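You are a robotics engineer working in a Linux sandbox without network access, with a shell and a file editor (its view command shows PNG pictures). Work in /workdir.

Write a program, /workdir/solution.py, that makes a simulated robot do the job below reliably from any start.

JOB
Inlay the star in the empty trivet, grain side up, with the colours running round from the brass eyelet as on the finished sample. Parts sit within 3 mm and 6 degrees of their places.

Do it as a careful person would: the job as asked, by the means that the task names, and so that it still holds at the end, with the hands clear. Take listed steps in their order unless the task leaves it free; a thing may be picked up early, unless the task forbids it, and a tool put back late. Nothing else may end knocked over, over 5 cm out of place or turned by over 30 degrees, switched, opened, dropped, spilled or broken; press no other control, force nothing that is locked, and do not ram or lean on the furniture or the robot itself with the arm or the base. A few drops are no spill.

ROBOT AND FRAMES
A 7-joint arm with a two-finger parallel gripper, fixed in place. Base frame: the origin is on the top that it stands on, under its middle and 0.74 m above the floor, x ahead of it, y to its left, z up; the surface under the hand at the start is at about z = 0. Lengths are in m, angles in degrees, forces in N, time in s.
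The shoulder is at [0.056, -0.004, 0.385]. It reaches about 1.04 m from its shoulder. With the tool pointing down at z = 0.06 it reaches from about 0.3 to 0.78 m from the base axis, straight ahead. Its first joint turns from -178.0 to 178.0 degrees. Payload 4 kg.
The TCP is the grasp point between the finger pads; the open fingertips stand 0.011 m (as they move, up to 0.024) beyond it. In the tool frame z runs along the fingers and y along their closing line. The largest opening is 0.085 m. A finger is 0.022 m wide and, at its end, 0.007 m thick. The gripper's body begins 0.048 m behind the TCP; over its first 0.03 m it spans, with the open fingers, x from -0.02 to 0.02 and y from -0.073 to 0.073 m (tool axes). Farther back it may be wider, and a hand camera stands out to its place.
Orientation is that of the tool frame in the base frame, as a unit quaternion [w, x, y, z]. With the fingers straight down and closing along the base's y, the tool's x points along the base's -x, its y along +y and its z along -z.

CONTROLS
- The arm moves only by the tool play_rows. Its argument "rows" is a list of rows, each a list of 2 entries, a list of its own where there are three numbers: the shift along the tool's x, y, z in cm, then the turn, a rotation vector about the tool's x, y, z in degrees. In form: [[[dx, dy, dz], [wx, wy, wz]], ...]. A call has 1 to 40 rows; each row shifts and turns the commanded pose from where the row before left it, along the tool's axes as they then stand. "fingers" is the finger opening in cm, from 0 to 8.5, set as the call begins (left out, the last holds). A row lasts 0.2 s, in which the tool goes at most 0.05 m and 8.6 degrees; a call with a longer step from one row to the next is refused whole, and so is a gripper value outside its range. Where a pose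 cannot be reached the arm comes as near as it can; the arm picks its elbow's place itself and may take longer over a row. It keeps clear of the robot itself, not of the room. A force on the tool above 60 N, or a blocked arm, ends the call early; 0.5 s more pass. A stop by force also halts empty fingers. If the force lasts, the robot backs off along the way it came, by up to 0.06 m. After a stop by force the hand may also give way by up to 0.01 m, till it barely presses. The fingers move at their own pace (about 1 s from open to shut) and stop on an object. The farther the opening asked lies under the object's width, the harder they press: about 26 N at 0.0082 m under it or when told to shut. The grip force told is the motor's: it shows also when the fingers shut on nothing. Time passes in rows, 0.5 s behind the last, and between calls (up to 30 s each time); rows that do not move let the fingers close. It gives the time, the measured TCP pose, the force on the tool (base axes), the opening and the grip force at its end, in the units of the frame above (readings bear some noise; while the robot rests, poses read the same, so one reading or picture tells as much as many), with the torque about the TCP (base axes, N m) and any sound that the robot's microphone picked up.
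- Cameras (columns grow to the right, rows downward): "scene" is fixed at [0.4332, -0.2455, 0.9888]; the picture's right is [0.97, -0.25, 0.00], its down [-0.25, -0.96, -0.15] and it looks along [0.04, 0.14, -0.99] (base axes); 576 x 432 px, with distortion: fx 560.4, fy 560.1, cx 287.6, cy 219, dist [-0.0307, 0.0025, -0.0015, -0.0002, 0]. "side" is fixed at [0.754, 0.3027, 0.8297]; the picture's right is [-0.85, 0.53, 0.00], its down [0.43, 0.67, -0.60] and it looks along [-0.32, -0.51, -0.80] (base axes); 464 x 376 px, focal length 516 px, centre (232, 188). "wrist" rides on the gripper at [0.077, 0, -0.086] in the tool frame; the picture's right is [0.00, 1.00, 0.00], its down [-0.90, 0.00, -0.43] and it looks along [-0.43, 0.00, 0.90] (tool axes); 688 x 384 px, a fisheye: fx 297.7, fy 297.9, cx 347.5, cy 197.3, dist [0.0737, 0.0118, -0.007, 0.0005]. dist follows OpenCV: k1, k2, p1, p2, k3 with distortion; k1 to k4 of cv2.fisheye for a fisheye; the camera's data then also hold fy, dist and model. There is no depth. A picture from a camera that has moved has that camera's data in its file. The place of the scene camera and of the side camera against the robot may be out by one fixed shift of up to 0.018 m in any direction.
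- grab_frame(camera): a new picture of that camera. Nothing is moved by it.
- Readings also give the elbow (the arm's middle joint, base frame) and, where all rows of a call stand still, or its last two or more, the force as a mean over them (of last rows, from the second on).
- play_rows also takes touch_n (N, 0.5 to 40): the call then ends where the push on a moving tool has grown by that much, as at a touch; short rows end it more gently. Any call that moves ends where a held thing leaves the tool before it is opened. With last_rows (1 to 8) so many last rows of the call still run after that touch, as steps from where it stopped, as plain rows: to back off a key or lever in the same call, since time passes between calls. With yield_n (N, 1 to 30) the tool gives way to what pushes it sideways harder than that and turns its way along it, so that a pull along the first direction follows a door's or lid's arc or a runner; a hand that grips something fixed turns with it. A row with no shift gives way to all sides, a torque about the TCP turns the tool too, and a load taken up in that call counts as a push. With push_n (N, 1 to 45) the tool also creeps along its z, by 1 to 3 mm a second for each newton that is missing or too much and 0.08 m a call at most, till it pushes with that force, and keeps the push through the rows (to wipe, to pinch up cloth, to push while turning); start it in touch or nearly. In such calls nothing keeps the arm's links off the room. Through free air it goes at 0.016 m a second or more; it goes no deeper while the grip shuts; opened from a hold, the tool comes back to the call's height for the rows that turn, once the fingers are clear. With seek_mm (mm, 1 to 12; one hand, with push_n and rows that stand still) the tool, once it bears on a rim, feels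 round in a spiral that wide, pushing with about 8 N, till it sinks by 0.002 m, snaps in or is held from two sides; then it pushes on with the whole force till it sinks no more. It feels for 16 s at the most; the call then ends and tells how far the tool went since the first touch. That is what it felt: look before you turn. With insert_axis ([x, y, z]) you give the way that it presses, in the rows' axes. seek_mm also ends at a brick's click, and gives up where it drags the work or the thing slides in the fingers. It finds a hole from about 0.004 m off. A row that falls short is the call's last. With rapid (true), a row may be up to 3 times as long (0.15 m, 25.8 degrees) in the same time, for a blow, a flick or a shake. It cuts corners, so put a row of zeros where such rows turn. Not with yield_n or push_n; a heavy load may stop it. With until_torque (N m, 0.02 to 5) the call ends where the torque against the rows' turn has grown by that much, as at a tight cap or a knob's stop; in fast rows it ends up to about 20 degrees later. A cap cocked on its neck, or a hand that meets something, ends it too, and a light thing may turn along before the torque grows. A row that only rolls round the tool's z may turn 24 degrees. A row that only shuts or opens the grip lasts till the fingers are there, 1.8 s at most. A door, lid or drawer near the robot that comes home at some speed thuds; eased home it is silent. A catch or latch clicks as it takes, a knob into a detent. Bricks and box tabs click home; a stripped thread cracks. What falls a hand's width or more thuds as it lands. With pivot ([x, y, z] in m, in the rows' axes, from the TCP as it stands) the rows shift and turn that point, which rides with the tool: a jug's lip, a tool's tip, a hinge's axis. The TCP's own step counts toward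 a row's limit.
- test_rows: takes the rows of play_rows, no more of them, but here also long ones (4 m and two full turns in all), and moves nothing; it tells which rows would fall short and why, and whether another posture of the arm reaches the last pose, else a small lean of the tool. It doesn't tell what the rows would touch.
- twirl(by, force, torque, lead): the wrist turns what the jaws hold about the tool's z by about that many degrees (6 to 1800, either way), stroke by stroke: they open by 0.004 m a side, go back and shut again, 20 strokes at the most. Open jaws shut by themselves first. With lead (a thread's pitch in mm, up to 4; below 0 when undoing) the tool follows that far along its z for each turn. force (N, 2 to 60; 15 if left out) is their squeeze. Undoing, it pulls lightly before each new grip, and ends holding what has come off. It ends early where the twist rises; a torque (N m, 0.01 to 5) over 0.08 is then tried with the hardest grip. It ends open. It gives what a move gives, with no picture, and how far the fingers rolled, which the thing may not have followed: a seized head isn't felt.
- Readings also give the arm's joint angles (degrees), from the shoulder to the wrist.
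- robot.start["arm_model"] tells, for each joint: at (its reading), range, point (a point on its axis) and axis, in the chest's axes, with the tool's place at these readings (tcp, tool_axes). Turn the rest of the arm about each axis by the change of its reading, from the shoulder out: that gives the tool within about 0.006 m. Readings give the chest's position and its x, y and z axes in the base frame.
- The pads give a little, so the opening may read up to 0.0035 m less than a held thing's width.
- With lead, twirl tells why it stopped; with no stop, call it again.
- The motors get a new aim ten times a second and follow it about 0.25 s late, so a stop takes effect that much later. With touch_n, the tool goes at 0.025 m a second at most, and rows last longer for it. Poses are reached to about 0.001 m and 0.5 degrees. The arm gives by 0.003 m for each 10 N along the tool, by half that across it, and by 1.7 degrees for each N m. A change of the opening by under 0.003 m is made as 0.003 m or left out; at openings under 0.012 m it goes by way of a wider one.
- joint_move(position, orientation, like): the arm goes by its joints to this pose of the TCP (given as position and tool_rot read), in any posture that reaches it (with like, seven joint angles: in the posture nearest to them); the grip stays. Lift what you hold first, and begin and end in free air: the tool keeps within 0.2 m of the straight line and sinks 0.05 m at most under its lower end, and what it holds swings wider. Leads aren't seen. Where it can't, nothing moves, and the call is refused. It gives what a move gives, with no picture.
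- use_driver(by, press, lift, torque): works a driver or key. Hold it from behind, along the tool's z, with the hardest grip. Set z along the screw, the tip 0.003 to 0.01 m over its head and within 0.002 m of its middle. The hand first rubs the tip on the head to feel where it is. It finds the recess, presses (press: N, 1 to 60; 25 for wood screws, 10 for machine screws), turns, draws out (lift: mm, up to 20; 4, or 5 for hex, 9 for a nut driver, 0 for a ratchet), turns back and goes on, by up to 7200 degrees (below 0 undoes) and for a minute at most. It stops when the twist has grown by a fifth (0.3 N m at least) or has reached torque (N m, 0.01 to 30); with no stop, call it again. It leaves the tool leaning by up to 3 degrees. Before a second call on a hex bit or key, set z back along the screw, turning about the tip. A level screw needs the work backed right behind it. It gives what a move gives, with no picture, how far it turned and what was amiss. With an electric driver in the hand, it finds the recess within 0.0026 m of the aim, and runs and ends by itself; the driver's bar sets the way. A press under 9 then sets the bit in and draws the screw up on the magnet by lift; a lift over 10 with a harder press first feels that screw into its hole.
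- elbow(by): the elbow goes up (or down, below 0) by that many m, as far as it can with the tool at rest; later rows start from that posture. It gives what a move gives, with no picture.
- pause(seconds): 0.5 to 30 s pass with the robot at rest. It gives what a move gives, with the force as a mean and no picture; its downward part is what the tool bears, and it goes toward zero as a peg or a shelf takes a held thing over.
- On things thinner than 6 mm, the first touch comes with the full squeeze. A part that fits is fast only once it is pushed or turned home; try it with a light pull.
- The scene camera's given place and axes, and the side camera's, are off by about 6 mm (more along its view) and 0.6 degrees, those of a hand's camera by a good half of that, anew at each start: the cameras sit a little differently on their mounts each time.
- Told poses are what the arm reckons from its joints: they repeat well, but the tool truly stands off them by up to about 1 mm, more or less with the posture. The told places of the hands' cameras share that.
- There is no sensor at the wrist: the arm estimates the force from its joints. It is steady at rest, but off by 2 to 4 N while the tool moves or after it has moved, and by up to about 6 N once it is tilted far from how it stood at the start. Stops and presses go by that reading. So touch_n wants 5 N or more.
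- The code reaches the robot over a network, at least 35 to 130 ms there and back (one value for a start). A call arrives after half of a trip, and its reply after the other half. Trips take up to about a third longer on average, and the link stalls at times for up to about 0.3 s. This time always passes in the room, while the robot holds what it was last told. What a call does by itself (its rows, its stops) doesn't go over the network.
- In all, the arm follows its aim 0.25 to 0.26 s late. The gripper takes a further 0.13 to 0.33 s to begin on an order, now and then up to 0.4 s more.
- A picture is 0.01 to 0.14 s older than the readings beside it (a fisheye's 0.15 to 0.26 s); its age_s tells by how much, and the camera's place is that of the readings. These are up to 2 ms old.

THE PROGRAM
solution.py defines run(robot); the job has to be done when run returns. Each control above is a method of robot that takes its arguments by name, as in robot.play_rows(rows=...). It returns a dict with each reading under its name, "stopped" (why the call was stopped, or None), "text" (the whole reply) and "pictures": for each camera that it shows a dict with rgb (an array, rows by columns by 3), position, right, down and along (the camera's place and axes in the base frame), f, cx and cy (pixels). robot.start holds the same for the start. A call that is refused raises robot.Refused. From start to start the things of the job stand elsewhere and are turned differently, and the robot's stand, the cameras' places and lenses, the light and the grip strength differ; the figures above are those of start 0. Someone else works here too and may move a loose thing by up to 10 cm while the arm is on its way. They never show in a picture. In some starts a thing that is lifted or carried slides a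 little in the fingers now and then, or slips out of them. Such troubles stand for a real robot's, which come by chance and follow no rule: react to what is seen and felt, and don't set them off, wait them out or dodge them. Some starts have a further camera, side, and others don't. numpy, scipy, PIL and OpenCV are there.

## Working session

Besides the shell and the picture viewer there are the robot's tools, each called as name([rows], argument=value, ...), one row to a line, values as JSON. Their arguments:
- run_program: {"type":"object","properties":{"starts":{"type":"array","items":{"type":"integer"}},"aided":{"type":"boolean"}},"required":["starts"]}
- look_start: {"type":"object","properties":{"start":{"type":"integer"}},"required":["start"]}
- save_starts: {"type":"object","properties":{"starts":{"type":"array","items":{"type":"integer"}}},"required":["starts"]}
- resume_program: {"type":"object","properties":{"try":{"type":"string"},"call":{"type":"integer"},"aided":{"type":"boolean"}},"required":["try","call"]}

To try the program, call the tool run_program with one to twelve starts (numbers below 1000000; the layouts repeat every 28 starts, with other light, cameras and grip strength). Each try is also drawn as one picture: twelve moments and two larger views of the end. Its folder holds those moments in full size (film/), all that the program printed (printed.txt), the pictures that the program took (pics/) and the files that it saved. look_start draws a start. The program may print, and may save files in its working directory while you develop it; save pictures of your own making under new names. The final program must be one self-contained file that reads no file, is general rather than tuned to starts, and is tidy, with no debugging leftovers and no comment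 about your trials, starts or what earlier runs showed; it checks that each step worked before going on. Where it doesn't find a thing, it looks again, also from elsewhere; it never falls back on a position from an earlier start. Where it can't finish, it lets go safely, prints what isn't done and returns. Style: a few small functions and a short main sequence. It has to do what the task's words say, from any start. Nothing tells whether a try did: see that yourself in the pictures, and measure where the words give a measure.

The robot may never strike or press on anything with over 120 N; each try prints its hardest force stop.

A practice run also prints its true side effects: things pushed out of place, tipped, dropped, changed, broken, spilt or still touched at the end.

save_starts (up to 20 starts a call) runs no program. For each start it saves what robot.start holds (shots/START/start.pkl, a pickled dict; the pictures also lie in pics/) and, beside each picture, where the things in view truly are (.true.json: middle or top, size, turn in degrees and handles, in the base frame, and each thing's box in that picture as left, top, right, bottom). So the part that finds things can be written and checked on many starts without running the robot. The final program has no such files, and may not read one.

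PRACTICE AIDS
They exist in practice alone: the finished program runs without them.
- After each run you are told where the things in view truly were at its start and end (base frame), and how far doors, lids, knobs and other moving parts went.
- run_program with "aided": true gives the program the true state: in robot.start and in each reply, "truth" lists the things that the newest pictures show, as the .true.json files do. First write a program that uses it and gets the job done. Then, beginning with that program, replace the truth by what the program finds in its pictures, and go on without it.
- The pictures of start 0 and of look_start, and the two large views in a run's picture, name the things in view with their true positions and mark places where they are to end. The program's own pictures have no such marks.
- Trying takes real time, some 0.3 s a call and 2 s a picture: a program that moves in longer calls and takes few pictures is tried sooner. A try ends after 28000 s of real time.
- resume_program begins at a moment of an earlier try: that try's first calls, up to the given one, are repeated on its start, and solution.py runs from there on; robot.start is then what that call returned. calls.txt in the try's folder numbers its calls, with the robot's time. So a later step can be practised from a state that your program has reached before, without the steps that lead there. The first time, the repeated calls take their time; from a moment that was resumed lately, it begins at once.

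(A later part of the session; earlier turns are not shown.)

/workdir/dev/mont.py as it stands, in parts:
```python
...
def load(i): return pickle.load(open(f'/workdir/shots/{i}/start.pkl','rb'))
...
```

View /workdir/view/c.png

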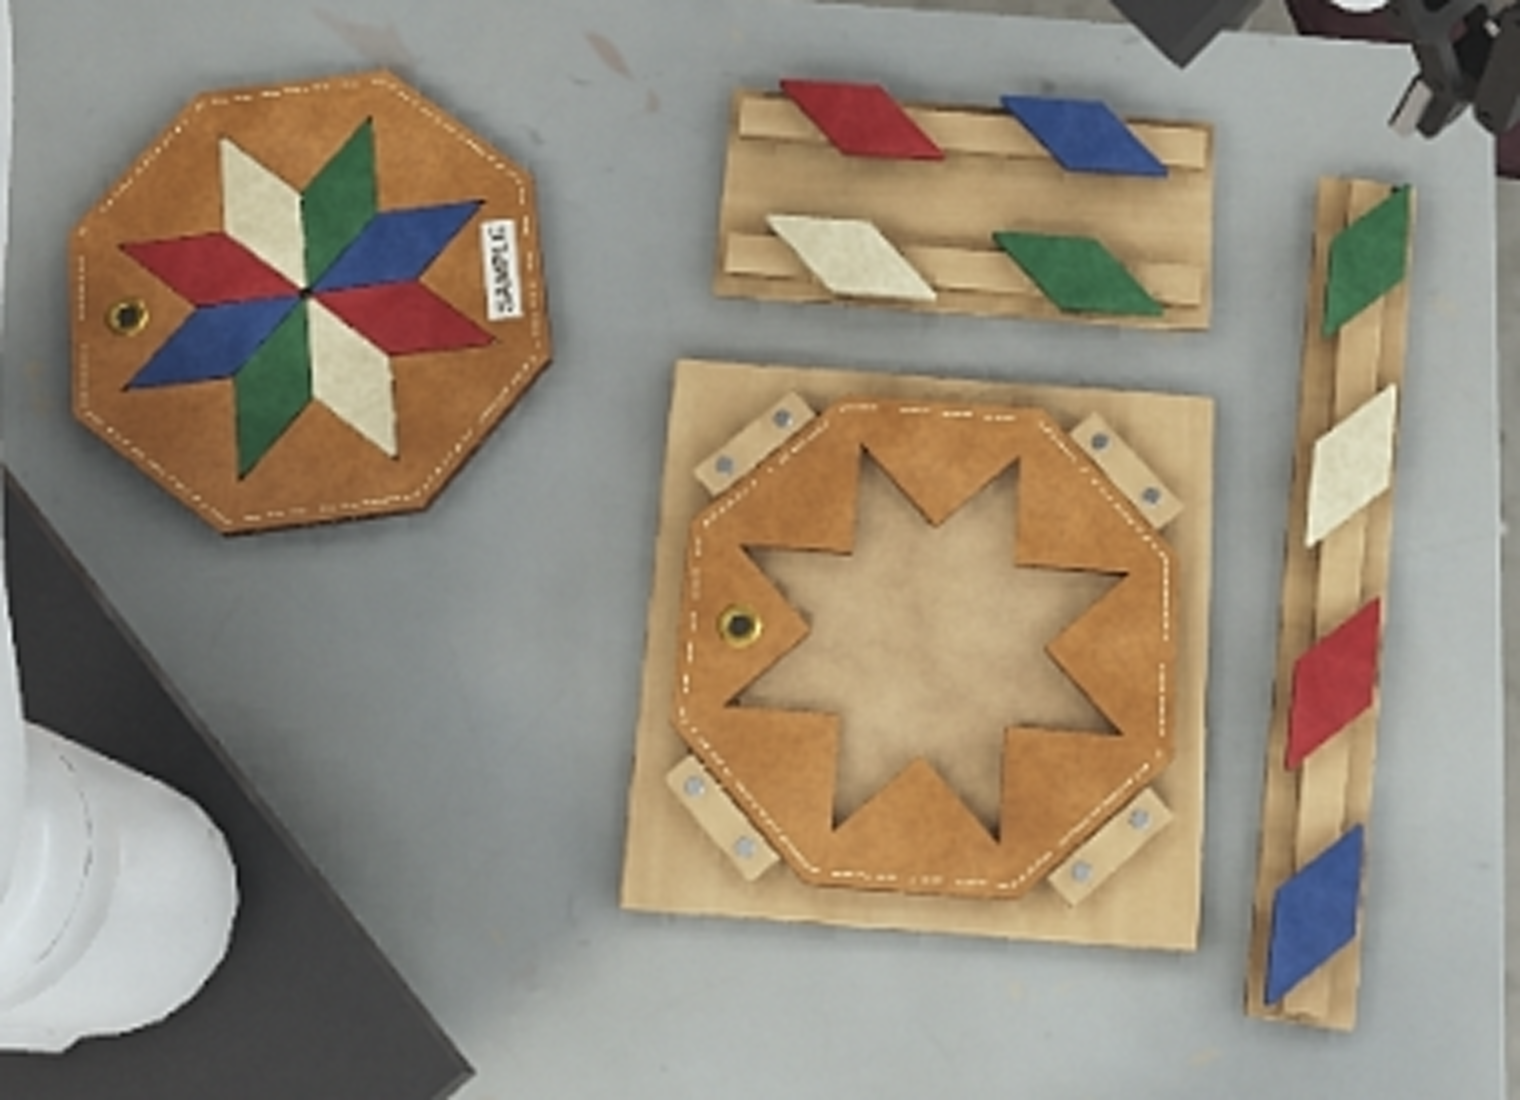

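View /workdir/runs/003_start2/pics/000_side.png

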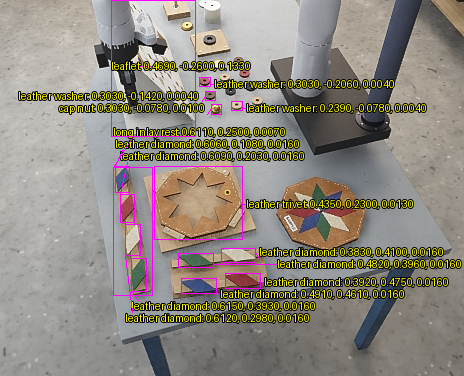

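```bash
cd /workdir; cat > dev/base.py <<'E'
import pickle, time
import numpy as np
from scipy.spatial.transform import Rotation as Rot
R0=np.diag([-1.,1,-1])
def rz(d): return Rot.from_euler('z',d,degrees=True).as_matrix()
def rot_of(r):
    w,x,y,z=r['tool_rot']; return Rot.from_quat([x,y,z,w]).as_matrix()
def yaw_of(r):
    M=rot_of(r)@R0; return np.degrees(np.arctan2(M[1,0],M[0,0]))
class A:
    def __init__(s,robot):
        s.robot=robot; s.r=robot.start; s.n=0; s.log=[]
    def go(s,p,yaw,step=0.03,turn=None,**kw):
        p0=np.array(s.r['position']); Ra=rot_of(s.r); y0=yaw_of(s.r)
        dy=(yaw-y0+180)%360-180 if turn is None else turn
        n=int(max(1,np.ceil(np.linalg.norm(np.array(p)-p0)/step),np.ceil(abs(dy)/8)))
        rows=[];pp=p0;Rp=Ra
        for i in range(1,n+1):
            pi=p0+(np.array(p)-p0)*i/n; Ri=rz(y0+dy*i/n)@R0
            rows.append([(Rp.T@(pi-pp)*100).tolist(),Rot.from_matrix(Rp.T@Ri).as_rotvec(degrees=True).tolist()])
            pp,Rp=pi,Ri
        t=time.time()
        s.r=s.robot.play_rows(rows=rows,**kw)
        s.show('go',p,yaw,t)
        return s.r
    def show(s,tag,p,yaw,t):
        r=s.r
        print(tag,np.round(p,4),round(yaw,1),'->',r['position'],round(yaw_of(r),2),'tilt',np.round(rot_of(r)[:2,2],4),'F',r['ft_force'],'gap',r['finger_gap'],r['finger_force'],r['stopped'],'t',r['time_s'],list(r['pictures']),round(time.time()-t,1))
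    def pic(s,tag,cam='wrist'):
        r=s.robot.grab_frame(camera=cam)
        s.log.append((tag,cam,dict(r),{k:v for k,v in s.r.items() if k!='pictures'}))
        pickle.dump(s.log,open('log.pkl','wb'))
        return r
E
cat dev/base.py > solution.py; cat >> solution.py <<'E'
def run(robot):
    a=A(robot)
    print(robot.start.keys()); print(robot.start['truth'] if 'truth' in robot.start else None)
    T=np.array([0.435,-0.18,0.018])
    a.go([0.435,-0.18,0.29],60)
    print(a.r['text']); print(a.r.keys())
    r=a.pic('high'); print(r['text']); print(r.keys())
    for yaw in (60,150,240):
        a.go(T+[0,0,0.10],yaw); a.pic('mid')
        a.go(T+[0,0,0.10],yaw)
        a.go(T+[0,0,0.05],yaw); a.pic('low')
        print(a.r['text'].split('joint angles')[1][:60])
    a.pic('scene','scene')
    a.go(T+[0,0,0.05],150,fingers=0)
    a.go(T+[0,0,0.05],150,fingers=0)
    a.pic('closed')
    a.go(T+[0,0,0.028],150)
    a.go(T+[0,0,0.010],150,step=0.001,touch_n=6); print(a.r['text'])
    r=robot.pause(seconds=1); print(r['text'])
    a.go(T+[0,0,0.04],150)
    P=T+np.array([0.08*np.cos(np.pi/4),0.08*np.sin(np.pi/4),0])
    a.go(P+[0,0,0.032],150)
    a.go(P+[0,0,0.015],150,step=0.001,touch_n=6); print(a.r['text'])
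    r=robot.pause(seconds=1); print(r['text'])
    a.go(P+[0,0,0.08],150,fingers=4.5)
    D=np.array([0.605,-0.291,0.019])
    a.go(D+[0,0,0.08],45); a.pic('d_mid')
    a.go(D+[0,0,0.04],45); a.pic('d_low')
    a.go(D+[0,0,0.0234-0.003],45,step=0.005); a.go(D+[0,0,0.0234-0.003],45); a.pic('d_at')
    a.go(D+[0,0,0.0234-0.003],45,fingers=2.9); a.pic('d_grip')
    a.go(D+[0,0,0.06],45,step=0.01); a.pic('d_lift')
    an=np.radians(45+22.5)
    S=T+0.0445*np.array([np.cos(an),np.sin(an),0])
    a.go(S+[0,0,0.06],90); a.go(S+[0,0,0.03],90,step=0.01);a.go(S+[0,0,0.03],90); a.pic('hover')
    a.go(S+[0,0,0.024],90,step=0.002); a.pic('in')
    a.go(S+[0,0,0.024],90,fingers=4); a.pic('rel')
    a.go(S+[0,0,0.07],90); r=a.pic('after')
    print(r.get('truth'))
E
```

```text
(no output)
```

run_program(starts=[0], aided=true)

```text
start 0: the program ran to its end; ended at 49 s after 50 calls; force stops 0; side effects: none; picture: runs/004_start0/film.png
truly, at the start (base frame, m): leather diamond middle [0.605, -0.291, 0.016], turned 22.0 degrees; leather diamond middle [0.517, -0.023, 0.016], turned 113.0 degrees; leather diamond middle [0.74, -0.157, 0.016], turned 22.0 degrees; leather diamond middle [0.635, -0.046, 0.016], turned 113.0 degrees; leather diamond middle [0.563, 0.024, 0.016], turned 113.0 degrees; leather diamond middle [0.673, -0.224, 0.016], turned 22.0 degrees; leather diamond middle [0.588, -0.093, 0.016], turned 113.0 degrees; leather diamond middle [0.538, -0.357, 0.016], turned 22.0 degrees; leather trivet middle [0.435, -0.18, 0.013], turned 45.0 degrees; cap nut middle [0.124, -0.305, 0.01], turned -45.0 degrees; leather washer middle [0.079, -0.259, 0.004], turned -135.0 degrees; leather washer middle [0.079, -0.35, 0.004], turned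 -135.0 degrees; long inlay rest middle [0.639, -0.257, 0.007], turned 45.0 degrees; leaflet middle [0.112, -0.551, 0.133], turned -135.0 degrees; leather washer middle [0.033, -0.305, 0.004], turned -135.0 degrees; finished sample middle [0.274, 0.022, 0.005], turned 44.0 degrees
truly, at the end (base frame, m): leather diamond middle [0.453, -0.139, 0.015], turned 68.0 degrees; leather diamond middle [0.517, -0.023, 0.016], turned 113.0 degrees; leather diamond middle [0.74, -0.157, 0.016], turned 22.0 degrees; leather diamond middle [0.635, -0.046, 0.016], turned 113.0 degrees; leather diamond middle [0.563, 0.024, 0.016], turned 113.0 degrees; leather diamond middle [0.673, -0.224, 0.016], turned 22.0 degrees; leather diamond middle [0.588, -0.093, 0.016], turned 113.0 degrees; leather diamond middle [0.538, -0.357, 0.016], turned 22.0 degrees; leather trivet middle [0.435, -0.18, 0.013], turned 45.0 degrees; short inlay rest middle [0.576, -0.034, 0.007], turned 45.0 degrees; long inlay rest middle [0.639, -0.257, 0.007], turned 45.0 degrees; finished sample middle [0.274, 0.022, 0.005], turned 44.0 degrees; cap nut middle [0.124, -0.305, 0.01], turned -45.0 degrees; leather washer middle [0.079, -0.259, 0.004], turned -135.0 degrees; leather washer middle [0.033, -0.214, 0.004], turned -135.0 degrees; leather washer middle [0.079, -0.35, 0.004], turned -135.0 degrees
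 t 48.2 [] 0.9
go [ 0.452  -0.1389  0.088 ] 90 -> [0.4524, -0.1377, 0.0877] 89.84 tilt [ 0.0028 -0.0057] F [2.1, 0.6, -1.4] gap 0.0399 0.1 None t 49.2 [] 0.4
[{'name': 'leather diamond', 'centre': [0.453, -0.139, 0.015], 'size': [0.083, 0.036, 0.006], 'yaw': 68.0, 'tilt': 0, 'foot_top_z': [0.012, 0.018]}, {'name': 'leather diamond', 'centre': [0.517, -0.023, 0.016], 'size': [0.083, 0.036, 0.006], 'yaw': 113.0, 'tilt': 0, 'foot_top_z': [0.013, 0.019]}, {'name': 'leather diamond', 'centre': [0.74, -0.157, 0.016], 'size': [0.083, 0.036, 0.006], 'yaw': 22.0, 'tilt': 0, 'foot_top_z': [0.013, 0.019]}, {'name': 'leather diamond', 'centre': [0.635, -0.046, 0.016], 'size': [0.083, 0.036, 0.006], 'yaw': 113.0, 'tilt': 0, 'foot_top_z': [0.013, 0.019]}, {'name': 'leather diamond', 'centre': [0.563, 0.024, 0.016], 'size': [0.083, 0.036, 0.006], 'yaw': 113.0, 'tilt': 0, 'foot_top_z': [0.013, 0.019]}, {'name': 'leather diamond', 'centre': [0.673, -0.224, 0.016], 'size': [0.083, 0.036, 0.006], 'yaw': 22.0, 'tilt': 0, 'foot_top_z': [0.013, 0.019]}, {'name': 'leather diamond', 'centre': [0.588, -0.093, 0.016], 'size': [0.083, 0.036, 0.006], 'yaw': 113.0, 'tilt': 0, 'foot_top_z': [0.013, 0.019]}, {'name': 'leather diamond', 'centre': [0.538, -0.357, 0.016], 'size': [0.083, 0.036, 0.006], 'yaw': 22.0, 'tilt': 0, 'foot_top_z': [0.013, 0.019]}, {'name': 'leather trivet', 'centre': [0.435, -0.18, 0.013], 'size': [0.207, 0.207, 0.01], 'yaw': 45.0, 'tilt': 0, 'foot_top_z': [0.008, 0.018]}, {'name': 'short inlay rest', 'centre': [0.576, -0.034, 0.007], 'size': [0.1, 0.22, 0.013], 'yaw': 45.0, 'tilt': 0, 'foot_top_z': [0.0, 0.013]}, {'name': 'long inlay rest', 'centre': [0.639, -0.257, 0.007], 'size': [0.37, 0.044, 0.013], 'yaw': 45.0, 'tilt': 0, 'foot_top_z': [0.0, 0.013]}, {'name': 'finished sample',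 'centre': [0.274, 0.022, 0.005], 'size': [0.207, 0.207, 0.01], 'yaw': 44.0, 'tilt': 0, 'foot_top_z': [0.0, 0.01]}, {'name': 'cap nut', 'centre': [0.124, -0.305, 0.01], 'size': [0.029, 0.029, 0.019], 'yaw': -45.0, 'tilt': 0, 'foot_top_z': [0.0, 0.019]}, {'name': 'leather washer', 'centre': [0.079, -0.259, 0.004], 'size': [0.032, 0.032, 0.008], 'yaw': -135.0, 'tilt': 0, 'foot_top_z': [0.0, 0.008]}, {'name': 'leather washer', 'centre': [0.033, -0.214, 0.004], 'size': [0.032, 0.032, 0.008], 'yaw': -135.0, 'tilt': 0, 'foot_top_z': [0.0, 0.008]}, {'name': 'leather washer', 'centre': [0.079, -0.35, 0.004], 'size': [0.032, 0.032, 0.008], 'yaw': -135.0, 'tilt': 0, 'foot_top_z': [0.0, 0.008]}]
```

```bash
cd /workdir; ls runs/004_start0 runs/004_start0/pics; grep -v "^\[{" runs/004_start0/printed.txt | cut -c1-220; cat runs/004_start0/calls.txt | cut -c1-100| head -8
```

```text
runs/004_start0:
calls.txt
film
film.png
log.pkl
pics
printed.txt
solution.py

runs/004_start0/pics:
000_scene.json
000_scene.png
000_side.json
000_side.png
000_wrist.json
000_wrist.png
002_wrist.json
002_wrist.png
004_wrist.json
004_wrist.png
008_wrist.json
008_wrist.png
010_wrist.json
010_wrist.png
013_wrist.json
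013_wrist.png
016_wrist.json
016_wrist.png
019_wrist.json
019_wrist.png
020_scene.json
020_scene.png
023_wrist.json
023_wrist.png
036_wrist.json
036_wrist.png
038_wrist.json
038_wrist.png
041_wrist.json
041_wrist.png
043_wrist.json
043_wrist.png
046_wrist.json
046_wrist.png
050_wrist.json
050_wrist.png
053_wrist.json
053_wrist.png
055_wrist.json
055_wrist.png
057_wrist.json
057_wrist.png
dict_keys(['stopped', 'text', 'time_s', 'position', 'tool_rot', 'ft_force', 'torque', 'finger_gap', 'finger_force', 'joint angles', 'elbow', 'chest position', 'chest axes', 'truth', 'pictures', 'arm_model'])
go [ 0.435 -0.18   0.29 ] 60 -> [0.4349, -0.1803, 0.2904] 60.1 tilt [ 0.0003 -0.0045] F [0.9, 0.7, -0.5] gap 0.0852 0.0 None t 2.1 [] 0.9
time_s: 2.1
position: [0.4349, -0.1803, 0.2904]
tool_rot: [-0.001, -0.501, 0.866, -0.002]
ft_force: [0.9, 0.7, -0.5]
torque: [-0.14, -0.09, -0.21]
finger_gap: 0.0852
finger_force: 0.0
joint angles: [-35.1, 22.3, -12.9, 102.2, 6.2, 55.9, -100.2]
elbow: [0.1859, -0.0961, 0.7749]
joints allow a turn about the tool's z of: [150.0, -340.0]
chest position: [-0.0001, 0.0002, 0.3848]
chest axes: [[1.0, 0.0, 0.0], [0.0, 1.0, 0.0], [0.0, 0.0, 1.0]]
dict_keys(['stopped', 'text', 'time_s', 'position', 'tool_rot', 'ft_force', 'torque', 'finger_gap', 'finger_force', 'joint angles', 'elbow', "joints allow a turn about the tool's z of", 'chest position', 'chest axes', 't
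taken
dict_keys(['stopped', 'text', 'taken', 'truth', 'pictures'])
go [ 0.435 -0.18   0.118] 60 -> [0.4358, -0.179, 0.1174] 59.9 tilt [-0.0023  0.0079] F [1.6, 0.1, 1.0] gap 0.0852 0.0 None t 4.0 [] 0.9
go [ 0.435 -0.18   0.118] 60 -> [0.4339, -0.1805, 0.1186] 59.9 tilt [ 0.003  -0.0052] F [0.8, 0.5, 1.2] gap 0.0852 0.0 None t 4.7 [] 0.3
go [ 0.435 -0.18   0.068] 60 -> [0.4355, -0.1793, 0.0682] 59.9 tilt [-0.0017 -0.001 ] F [0.4, 0.9, -0.1] gap 0.0852 0.0 None t 5.7 [] 0.4
: [-29.4, 47.1, -5.3, 112.7, 11.4, 20.6, -105.0]
elbow: [0.3
go [ 0.435 -0.18   0.118] 150 -> [0.4345, -0.1804, 0.1181] 150.34 tilt [ 0.0039 -0.001 ] F [0.7, 0.0, -0.7] gap 0.0852 0.2 None t 8.7 [] 1.3
go [ 0.435 -0.18   0.118] 150 -> [0.4356, -0.1799, 0.1178] 149.73 tilt [-0.0058  0.0016] F [1.7, 0.0, 0.2] gap 0.0852 0.1 None t 9.5 [] 0.4
go [ 0.435 -0.18   0.068] 150 -> [0.4351, -0.1806, 0.0675] 150.2 tilt [ 0. -0.] F [0.2, 0.4, 0.0] gap 0.0852 0.1 None t 10.4 [] 0.4
: [-43.6, 50.9, -26.1, 112.1, 46.6, 28.0, -46.4]
elbow: [0.2
go [ 0.435 -0.18   0.118] 240 -> [0.4346, -0.1796, 0.1184] -120.15 tilt [ 0.0027 -0.0007] F [1.7, 0.4, -0.8] gap 0.0852 0.0 None t 13.4 [] 1.2
go [ 0.435 -0.18   0.118] 240 -> [0.4345, -0.1801, 0.1182] -120.25 tilt [ 0.0027 -0.0007] F [1.4, 0.9, -0.3] gap 0.0852 0.0 None t 14.2 [] 0.4
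go [ 0.435 -0.18   0.068] 240 -> [0.4352, -0.1791, 0.0673] -119.74 tilt [-0.0065  0.0032] F [1.0, 1.5, 0.4] gap 0.0852 0.0 None t 15.2 [] 0.4
: [-55.3, 58.9, -45.9, 111.3, 66.1, 42.2, 28.0]
elbow: [0.25
go [ 0.435 -0.18   0.068] 150 -> [0.4354, -0.1817, 0.0689] 149.73 tilt [ 0.0039 -0.001 ] F [0.6, 0.4, -0.3] gap 0.0 21.0 None t 18.2 [] 1.4
go [ 0.435 -0.18   0.068] 150 -> [0.4344, -0.1793, 0.068] 149.98 tilt [ 0.0019 -0.0005] F [1.0, 1.2, 1.0] gap 0.0 21.2 None t 18.9 [] 0.4
go [ 0.435 -0.18   0.046] 150 -> [0.4351, -0.1801, 0.0459] 150.45 tilt [-0.0077  0.002 ] F [0.6, 0.5, -0.7] gap 0.0 21.1 None t 19.7 [] 0.4
go [ 0.435 -0.18   0.028] 150 -> [0.4357, -0.18, 0.036] 149.98 tilt [ 0.0039 -0.001 ] F [0.8, 1.9, 0.3] gap 0.0 16.6 stopped in row 14: the force on the tool changed by as much as was asked; the commanded pose now lies o
time_s: 23.1
position: [0.4357, -0.18, 0.036]
tool_rot: [0.0, 0.966, -0.259, 0.002]
ft_force: [0.8, 1.9, 0.3]
torque: [-0.25, 0.13, -0.09]
finger_gap: 0.0
finger_force: 16.6
joint angles: [-41.8, 54.8, -23.4, 111.9, 52.0, 24.3, -51.6]
elbow: [0.3111, -0.2319, 0.6299]
joints allow a turn about the tool's z of: [230.0, -240.0]
chest position: [-0.0001, 0.0002, 0.3848]
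chest axes: [[1.0, 0.0, 0.0], [0.0, 1.0, 0.0], [0.0, 0.0, 1.0]]
stopped in row 14: the force on the tool changed by as much as was asked; the commanded pose now lies on the row's line, as far along as the tool got
time_s: 24.7
position: [0.4358, -0.1802, 0.0361]
tool_rot: [0.0, 0.966, -0.259, 0.002]
ft_force: [0.9, 1.5, -0.1]
mean force: [0.99, 1.64, 0.16]
torque: [-0.25, 0.1, -0.08]
finger_gap: 0.0
finger_force: 19.9
joint angles: [-41.8, 54.8, -23.4, 111.9, 52.0, 24.3, -51.6]
elbow: [0.3111, -0.2319, 0.6299]
chest position: [-0.0001, 0.0002, 0.3848]
chest axes: [[1.0, 0.0, 0.0], [0.0, 1.0, 0.0], [0.0, 0.0, 1.0]]
go [ 0.435 -0.18   0.058] 150 -> [0.4343, -0.1798, 0.0576] 149.98 tilt [ 0.0039 -0.001 ] F [1.1, -0.9, 0.3] gap 0.0 20.5 None t 25.4 [] 0.5
go [ 0.4916 -0.1234  0.05  ] 150 -> [0.4921, -0.1235, 0.0504] 149.87 tilt [-0.0063 -0.0004] F [0.4, 1.1, -0.6] gap 0.0 20.9 None t 26.6 [] 0.6
go [ 0.4916 -0.1234  0.033 ] 150 -> [0.4917, -0.1232, 0.0414] 149.98 tilt [ 0.0033 -0.003 ] F [1.7, 0.4, 0.7] gap 0.0 21.1 stopped in row 12: the force on the tool changed by as much as was asked; the commanded pose now 
time_s: 29.6
position: [0.4917, -0.1232, 0.0414]
tool_rot: [0.001, 0.966, -0.259, 0.002]
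ft_force: [1.7, 0.4, 0.7]
torque: [-0.24, 0.14, -0.01]
finger_gap: 0.0
finger_force: 21.1
joint angles: [-32.7, 55.9, -25.2, 105.6, 46.5, 29.1, -54.7]
elbow: [0.3489, -0.1921, 0.6231]
joints allow a turn about the tool's z of: [220.0, -250.0]
chest position: [-0.0001, 0.0002, 0.3848]
chest axes: [[1.0, 0.0, 0.0], [0.0, 1.0, 0.0], [0.0, 0.0, 1.0]]
stopped in row 12: the force on the tool changed by as much as was asked; the commanded pose now lies on the row's line, as far along as the tool got
time_s: 31.1
position: [0.4917, -0.1233, 0.0415]
tool_rot: [0.001, 0.966, -0.259, 0.002]
ft_force: [1.7, 0.5, 0.6]
mean force: [1.64, 0.53, 1.18]
torque: [-0.27, 0.14, -0.01]
finger_gap: 0.0
finger_force: 19.9
joint angles: [-32.7, 55.9, -25.2, 105.6, 46.5, 29.1, -54.7]
elbow: [0.3489, -0.1921, 0.6231]
chest position: [-0.0001, 0.0002, 0.3848]
chest axes: [[1.0, 0.0, 0.0], [0.0, 1.0, 0.0], [0.0, 0.0, 1.0]]
go [ 0.4916 -0.1234  0.098 ] 150 -> [0.4912, -0.1246, 0.0982] 149.98 tilt [0.0021 0.0077] F [1.5, 1.1, -0.6] gap 0.0449 0.0 None t 32.2 [] 0.6
go [ 0.605 -0.291  0.099] 45 -> [0.6057, -0.2909, 0.0993] 44.92 tilt [-0.0026  0.0011] F [1.2, 0.7, -1.2] gap 0.0449 0.0 None t 35.5 [] 1.5
go [ 0.605 -0.291  0.059] 45 -> [0.6057, -0.2903, 0.0585] 45.03 tilt [-0.0026  0.0011] F [1.9, -0.3, 0.5] gap 0.0449 0.0 None t 36.5 [] 0.4
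go [ 0.605  -0.291   0.0394] 45 -> [0.6046, -0.292, 0.0399] 45.03 tilt [ 0.0071 -0.0014] F [0.3, 1.1, 0.4] gap 0.0449 0.1 None t 37.9 [] 0.6
go [ 0.605  -0.291   0.0394] 45 -> [0.6046, -0.2909, 0.0396] 45.03 tilt [-0.0018 -0.0008] F [1.6, 0.3, 0.6] gap 0.0449 0.1 None t 38.7 [] 0.3
go [ 0.605  -0.291   0.0394] 45 -> [0.6047, -0.2909, 0.0396] 45.03 tilt [-0.0018 -0.0008] F [1.5, 0.3, 0.9] gap 0.0328 8.3 None t 40.0 [] 0.8
go [ 0.605 -0.291  0.079] 45 -> [0.6055, -0.2906, 0.0779] 45.03 tilt [-0.0018 -0.0008] F [1.8, 1.8, -1.1] gap 0.0328 8.2 None t 41.4 [] 1.0
go [ 0.452  -0.1389  0.078 ] 90 -> [0.4522, -0.1389, 0.0789] 90.0 tilt [ 0.0028 -0.0057] F [1.1, 0.7, -0.3] gap 0.0328 8.8 None t 43.6 [] 1.9
go [ 0.452  -0.1389  0.048 ] 90 -> [0.4519, -0.139, 0.0471] 89.84 tilt [0.0028 0.0057] F [1.5, -0.4, 0.1] gap 0.0328 8.2 None t 44.9 [] 1.1
go [ 0.452  -0.1389  0.048 ] 90 -> [0.4516, -0.1386, 0.0477] 89.84 tilt [-0.     -0.0028] F [0.9, 0.1, -0.2] gap 0.0328 8.5 None t 45.7 [] 0.5
go [ 0.452  -0.1389  0.042 ] 90 -> [0.4525, -0.139, 0.0435] 90.41 tilt [-0.0071 -0.0014] F [-0.5, 0.9, 3.1] gap 0.0328 8.8 None t 46.9 [] 0.8
go [ 0.452  -0.1389  0.042 ] 90 -> [0.452, -0.1392, 0.0413] 89.84 tilt [0.0028 0.0057] F [1.3, 0.3, 0.5] gap 0.0399 0.2 None t 48.2 [] 0.9
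go [ 0.452  -0.1389  0.088 ] 90 -> [0.4524, -0.1377, 0.0877] 89.84 tilt [ 0.0028 -0.0057] F [2.1, 0.6, -1.4] gap 0.0399 0.1 None t 49.2 [] 0.4
1 2.1 s play_rows
2 2.2 s grab_frame
3 4.0 s play_rows
4 4.0 s grab_frame
5 4.7 s play_rows
6 5.7 s play_rows
7 5.7 s grab_frame
8 8.7 s play_rows
```

```bash
cd /workdir; cat > dev/logm.py <<'E'
import pickle,cv2,numpy as np,sys
L=pickle.load(open(sys.argv[1]+'/log.pkl','rb'))
idx=[int(a) for a in sys.argv[2].split(',')]; sc=float(sys.argv[3]) if len(sys.argv)>3 else 1
cols=int(sys.argv[4]) if len(sys.argv)>4 else 2
ims=[]
for i in idx:
    tag,cam,r=L[i][:3]
    im=r['pictures'][cam]['rgb'][:,:,::-1].copy()
    im=cv2.resize(im,(int(688*sc),int(384*sc)),interpolation=cv2.INTER_CUBIC)
    cv2.putText(im,f'{i} {tag}',(5,25),0,0.8,(0,255,255),2); ims.append(im)
while len(ims)%cols: ims.append(ims[0]*0)
cv2.imwrite('view/l.png',np.vstack([np.hstack(ims[i:i+cols]) for i in range(0,len(ims),cols)]))
E
python3 dev/logm.py runs/004_start0 0,1,2,3,8,9 1.1; cp view/l.png view/l1.png; python3 dev/logm.py runs/004_start0 10,11,13,14,16,17 1.1
```

```text
(no output)
```

View /workdir/view/l1.png

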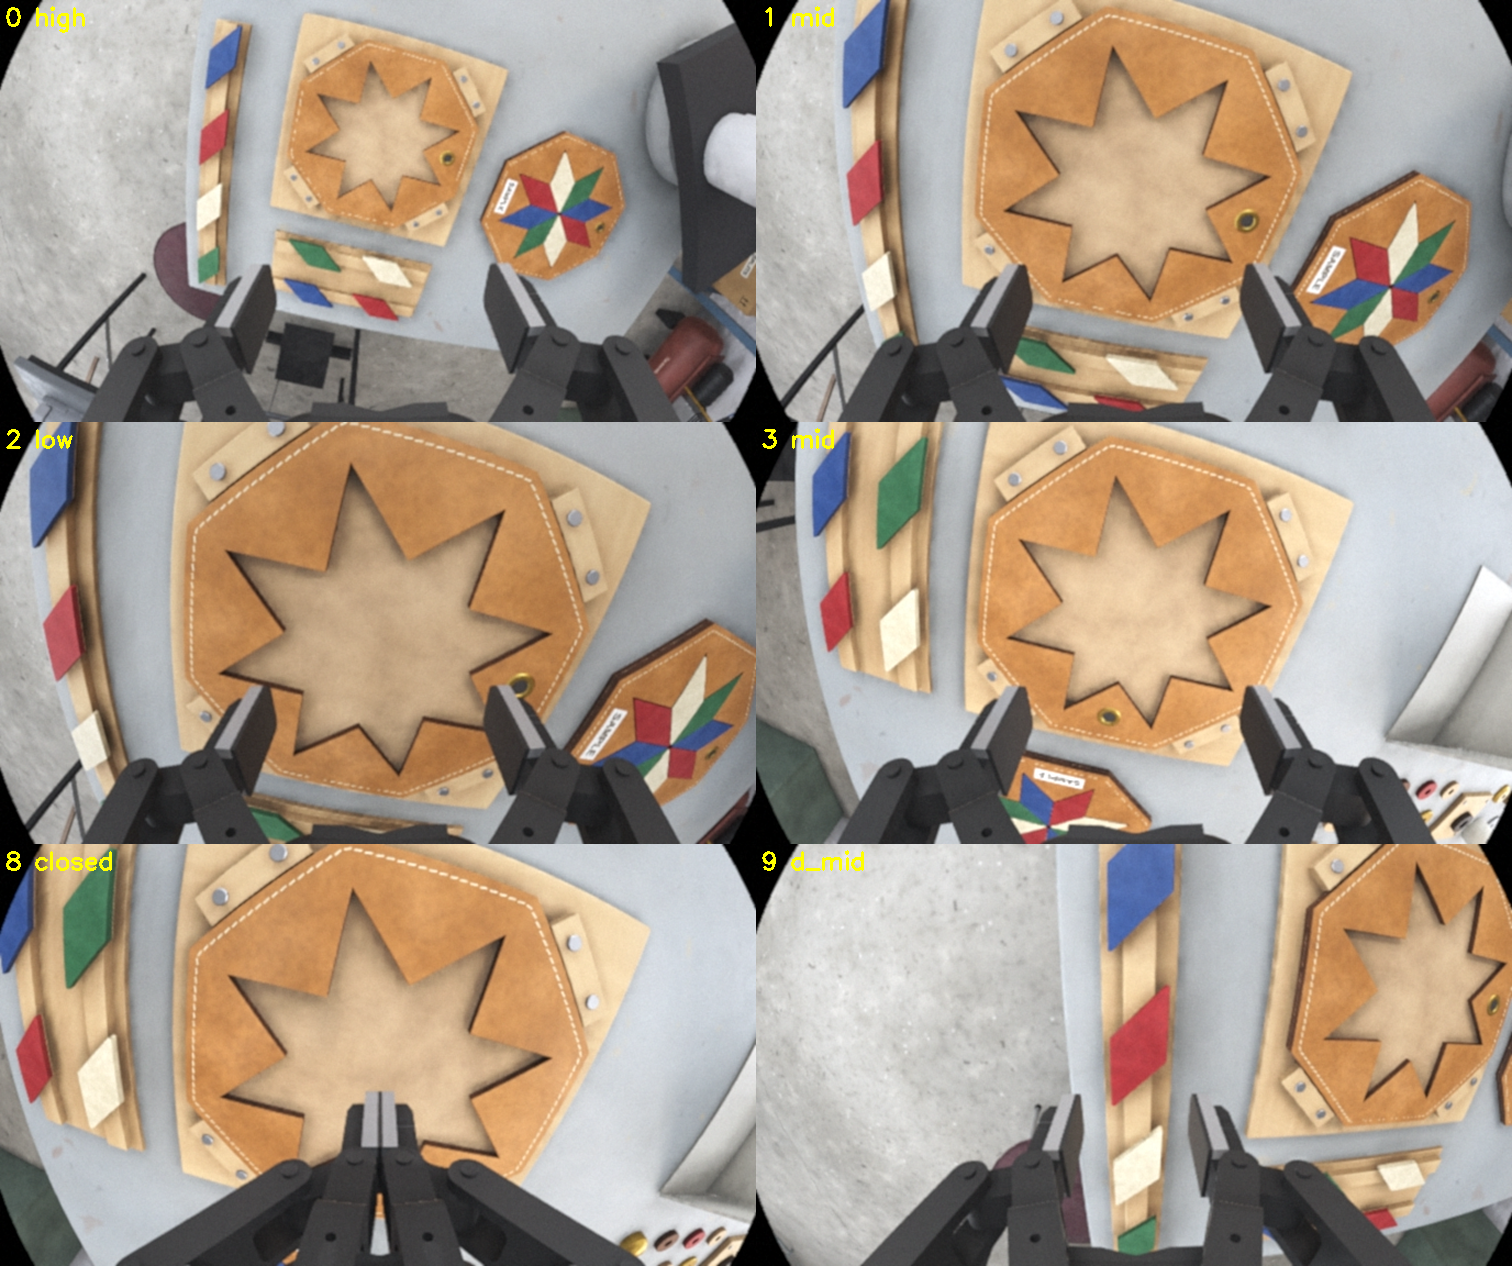

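View /workdir/view/l.png

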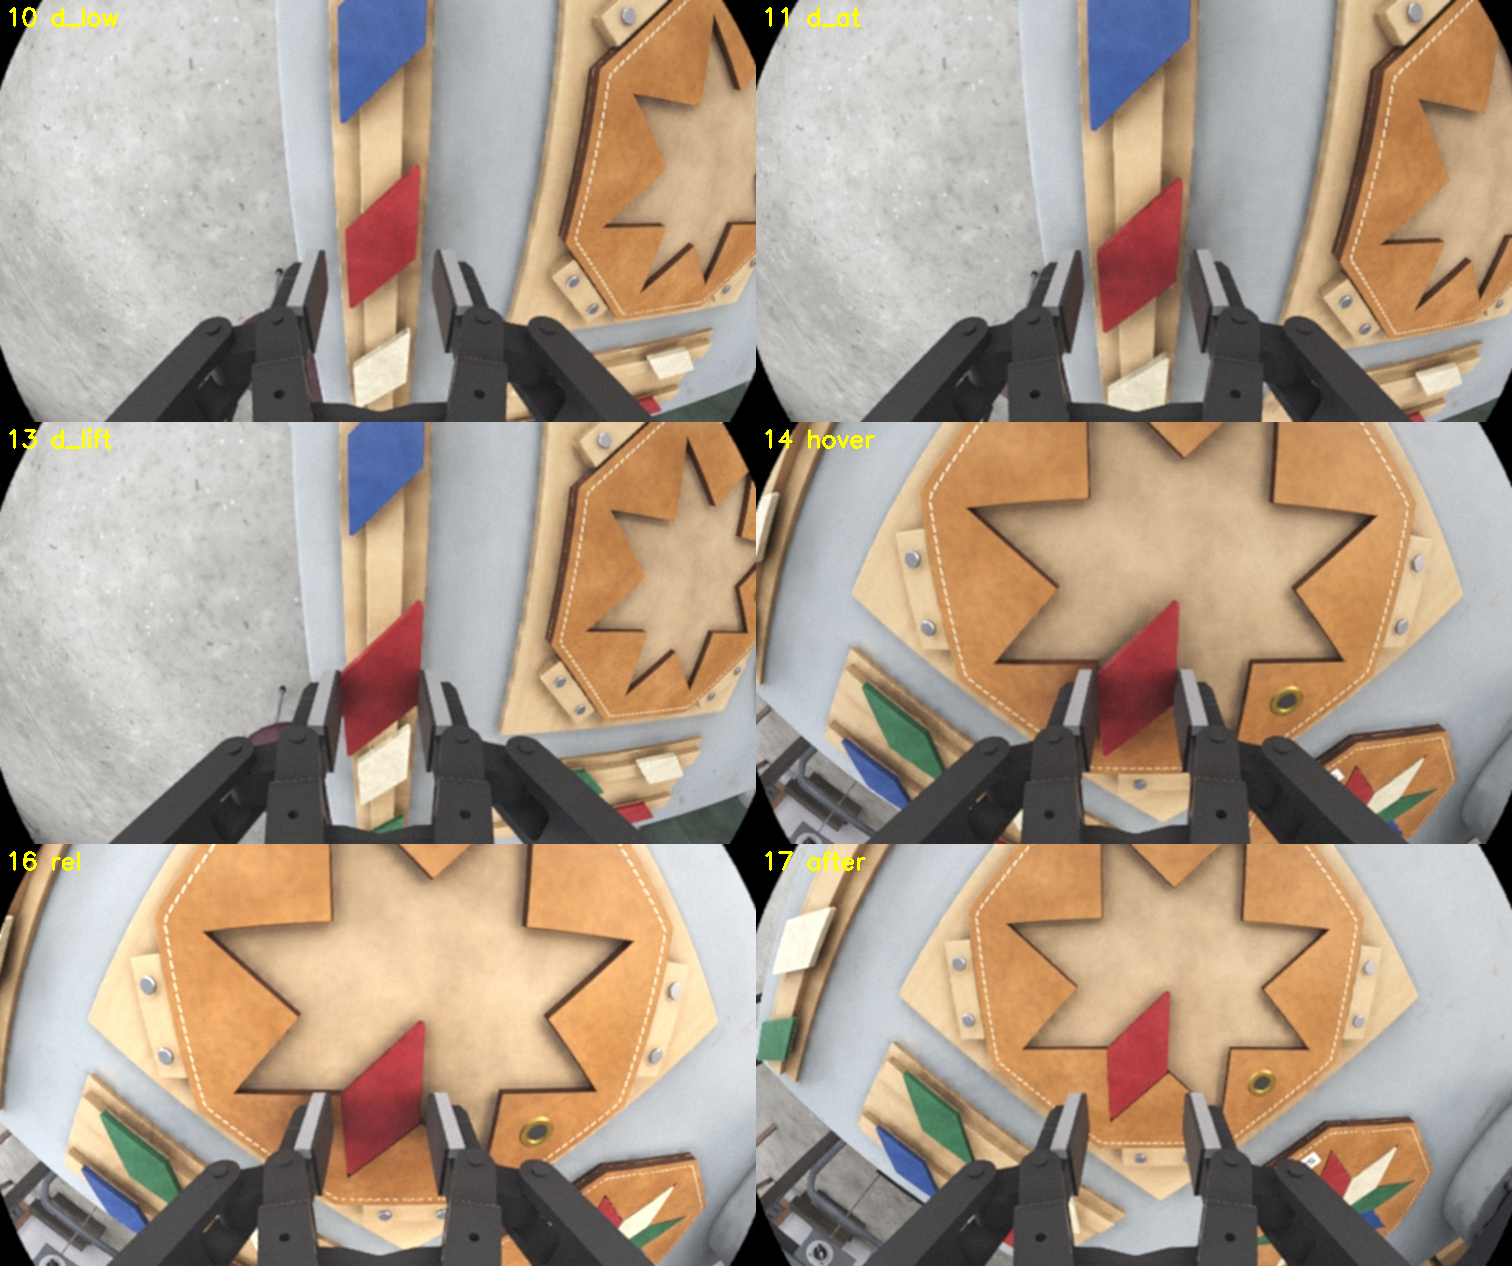

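```bash
cd /workdir; cat > dev/geo.py <<'E'
import pickle,cv2,numpy as np,sys
def project(p,P):
    R=np.array([p['right'],p['down'],p['along']]); Q=(P-p['position'])@R.T
    if p.get('model')=='fisheye':
        r=np.hypot(Q[...,0],Q[...,1])+1e-12; t=np.arctan2(r,Q[...,2]); k=p['dist']; t2=t*t
        s=t*(1+t2*(k[0]+t2*(k[1]+t2*(k[2]+t2*k[3]))))/r
        x,y=Q[...,0]*s,Q[...,1]*s
    else:
        x,y=Q[...,0]/Q[...,2],Q[...,1]/Q[...,2]
        if 'dist' in p:
            k1,k2,p1,p2,k3=p['dist']; r2=x*x+y*y; s=1+r2*(k1+r2*(k2+r2*k3))
            x,y=x*s+2*p1*x*y+p2*(r2+2*x*x),y*s+p1*(r2+2*y*y)+2*p2*x*y
    return np.stack([p['f']*x+p['cx'],p.get('fy',p['f'])*y+p['cy']],-1)
def ortho(p,c,half,res,z):
    g=np.arange(-half,half,res); X,Y=np.meshgrid(c[0]+g,c[1]-g)
    uv=project(p,np.stack([X,Y,X*0+z],-1)).astype(np.float32)
    return cv2.remap(p['rgb'],uv[...,0],uv[...,1],cv2.INTER_CUBIC)
if __name__=='__main__':
    L=pickle.load(open('runs/004_start0/log.pkl','rb'))
    P=[l[2]['pictures'][l[1]] for l in L]
    print({k:v for k,v in P[1].items() if k!='rgb'})
    a=ortho(P[2],[.435,-.18],.11,.0003,.018); b=ortho(P[17],[.435,-.18],.11,.0003,.018)
    c=ortho(P[16],[.453,-.139],.055,.00015,.018); d=ortho(P[10],[.605,-.291],.055,.00015,.019)
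    n=733
    cv2.imwrite('view/c.png',np.vstack([np.hstack([a[:n,:n],b[:n,:n]]),np.hstack([c[:n,:n],d[:n,:n]])])[:,:,::-1])
E
python3 dev/geo.py
```

```text
{'position': array([ 0.3977, -0.2455,  0.2022]), 'right': array([-0.8653,  0.5012,  0.0066]), 'down': array([0.454 , 0.7779, 0.4344]), 'along': array([ 0.2126,  0.3789, -0.9007]), 'f': 297.7, 'cx': 347.5, 'cy': 197.3, 'fy': 297.9, 'dist': array([ 0.0737,  0.0118, -0.007 ,  0.0005]), 'model': 'fisheye', 'age_s': 0.218}
```

View /workdir/view/c.png

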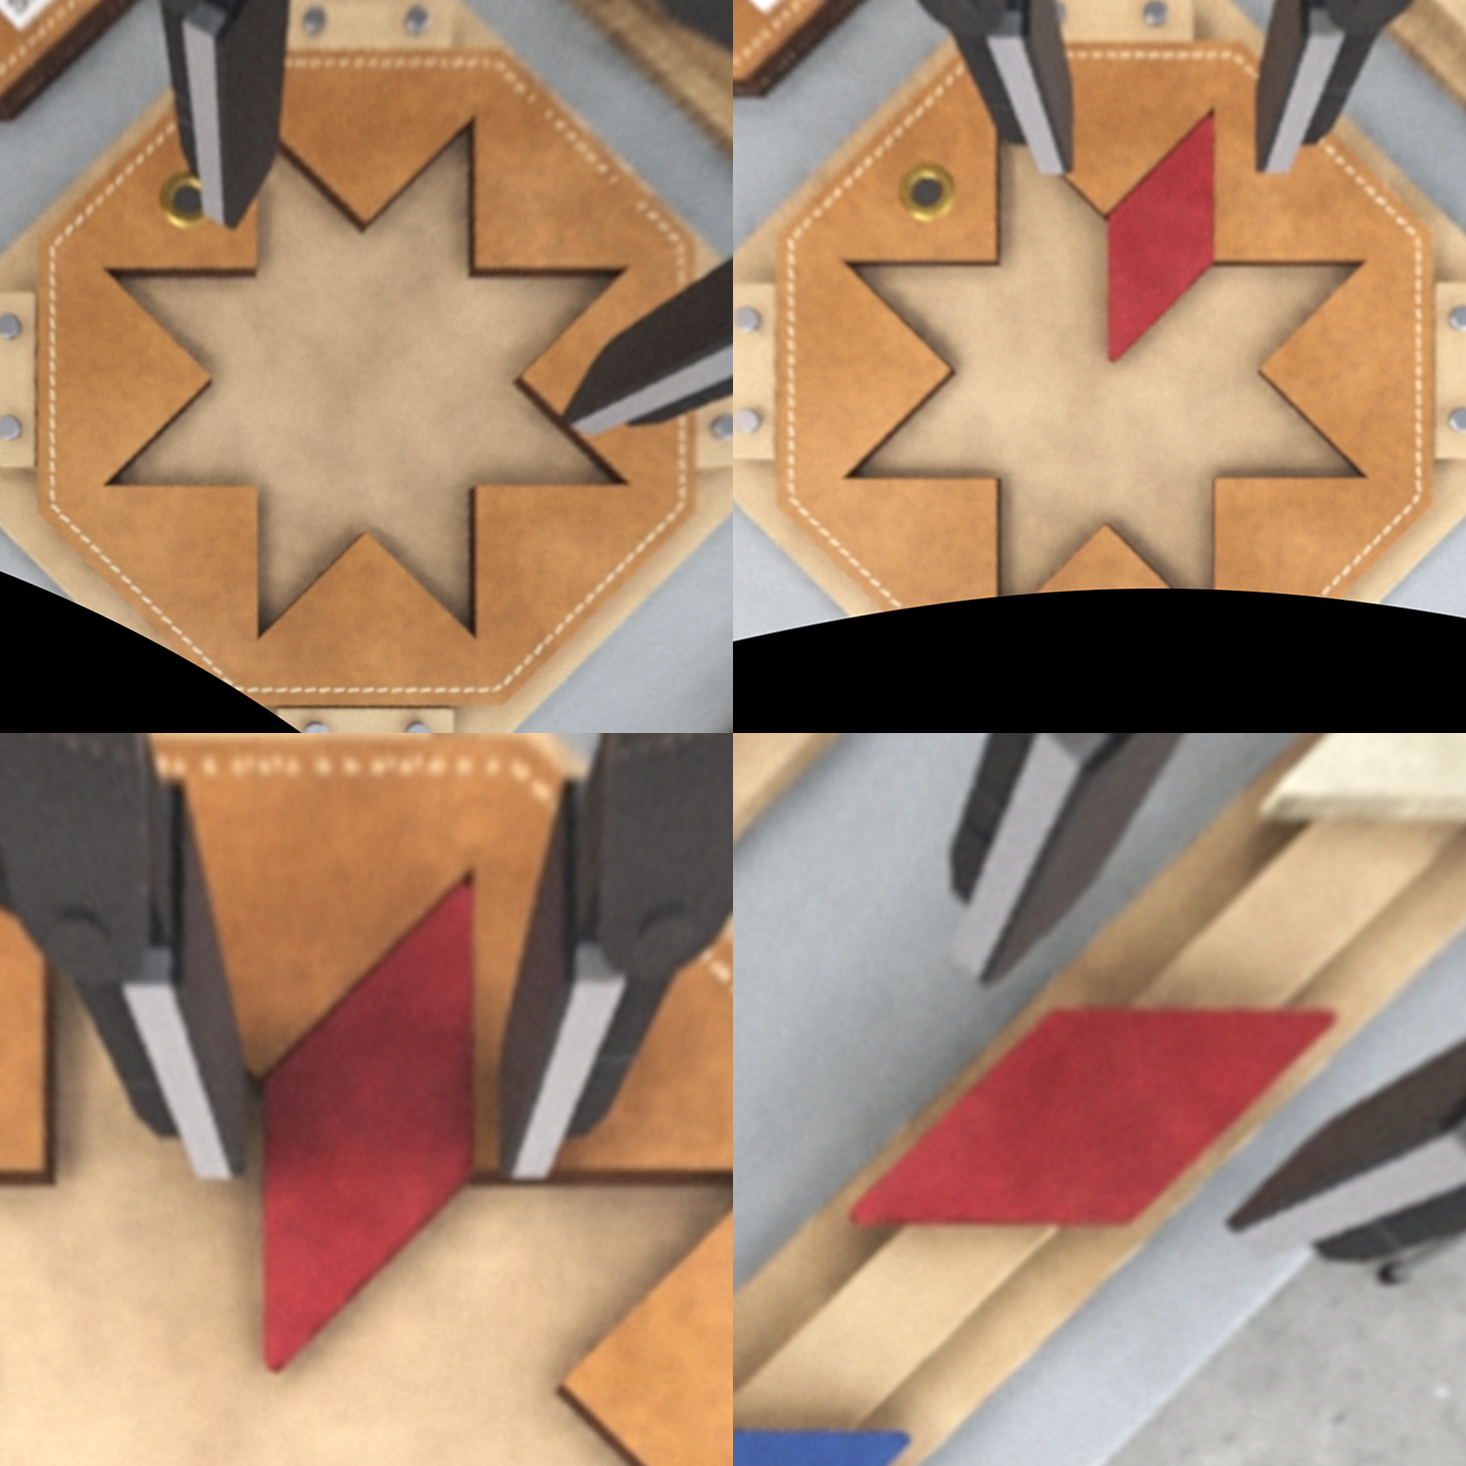

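```bash
cd /workdir; cat > dev/prof.py <<'E'
from geo import *
import matplotlib; matplotlib.use('Agg'); import matplotlib.pyplot as plt
L=pickle.load(open('runs/004_start0/log.pkl','rb'))
P=[l[2]['pictures'][l[1]] for l in L]
fig,ax=plt.subplots(3,4,figsize=(16,9)); ax=ax.ravel()
a=ortho(P[2],[.435,-.18],.11,.0003,.018).astype(float)
def pl(k,v,t,res):
    for c,n in enumerate('rgb'): ax[k].plot(np.arange(len(v))*res,v[:,c],n)
    ax[k].set_title(t); ax[k].grid()
pl(0,a[250:290,520:560].mean(1),'far',.3); pl(1,a[465:505,520:560].mean(1),'near',.3)
pl(2,a[530:570,240:280].mean(0),'near',.3); pl(3,a[530:570,455:495].mean(0),'far',.3)
c=ortho(P[16],[.453,-.139],.055,.00015,.018).astype(float)
pl(4,c[250:300,435:510].mean(0),'red/frame',.15); pl(5,c[520:560,230:300].mean(0),'floor/red',.15)
d=ortho(P[10],[.605,-.291],.055,.00015,.019).astype(float)
pl(6,d[240:310,500:530].mean(1),'rest/red',.15); pl(7,d[455:525,220:280].mean(1),'red/rest',.15)
e=ortho(P[1],[.435,-.18],.11,.0003,.018).astype(float)
pl(8,e[250:290,520:560].mean(1),'far',.3); pl(9,e[465:505,520:560].mean(1),'near',.3)
pl(10,e[530:570,240:280].mean(0),'near',.3); pl(11,e[530:570,455:495].mean(0),'far',.3)
plt.tight_layout(); plt.savefig('view/c.png',dpi=80)
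E
PYTHONPATH=dev python3 dev/prof.py
```

```text
Traceback (most recent call last):
  File "/workdir/dev/prof.py", line 1, in <module>
    from geo import *
  File "/workdir/dev/geo.py", line 1, in <module>
    import pickle,cv2,numpy as np,sys
ModuleNotFoundError: No module named 'cv2'
```

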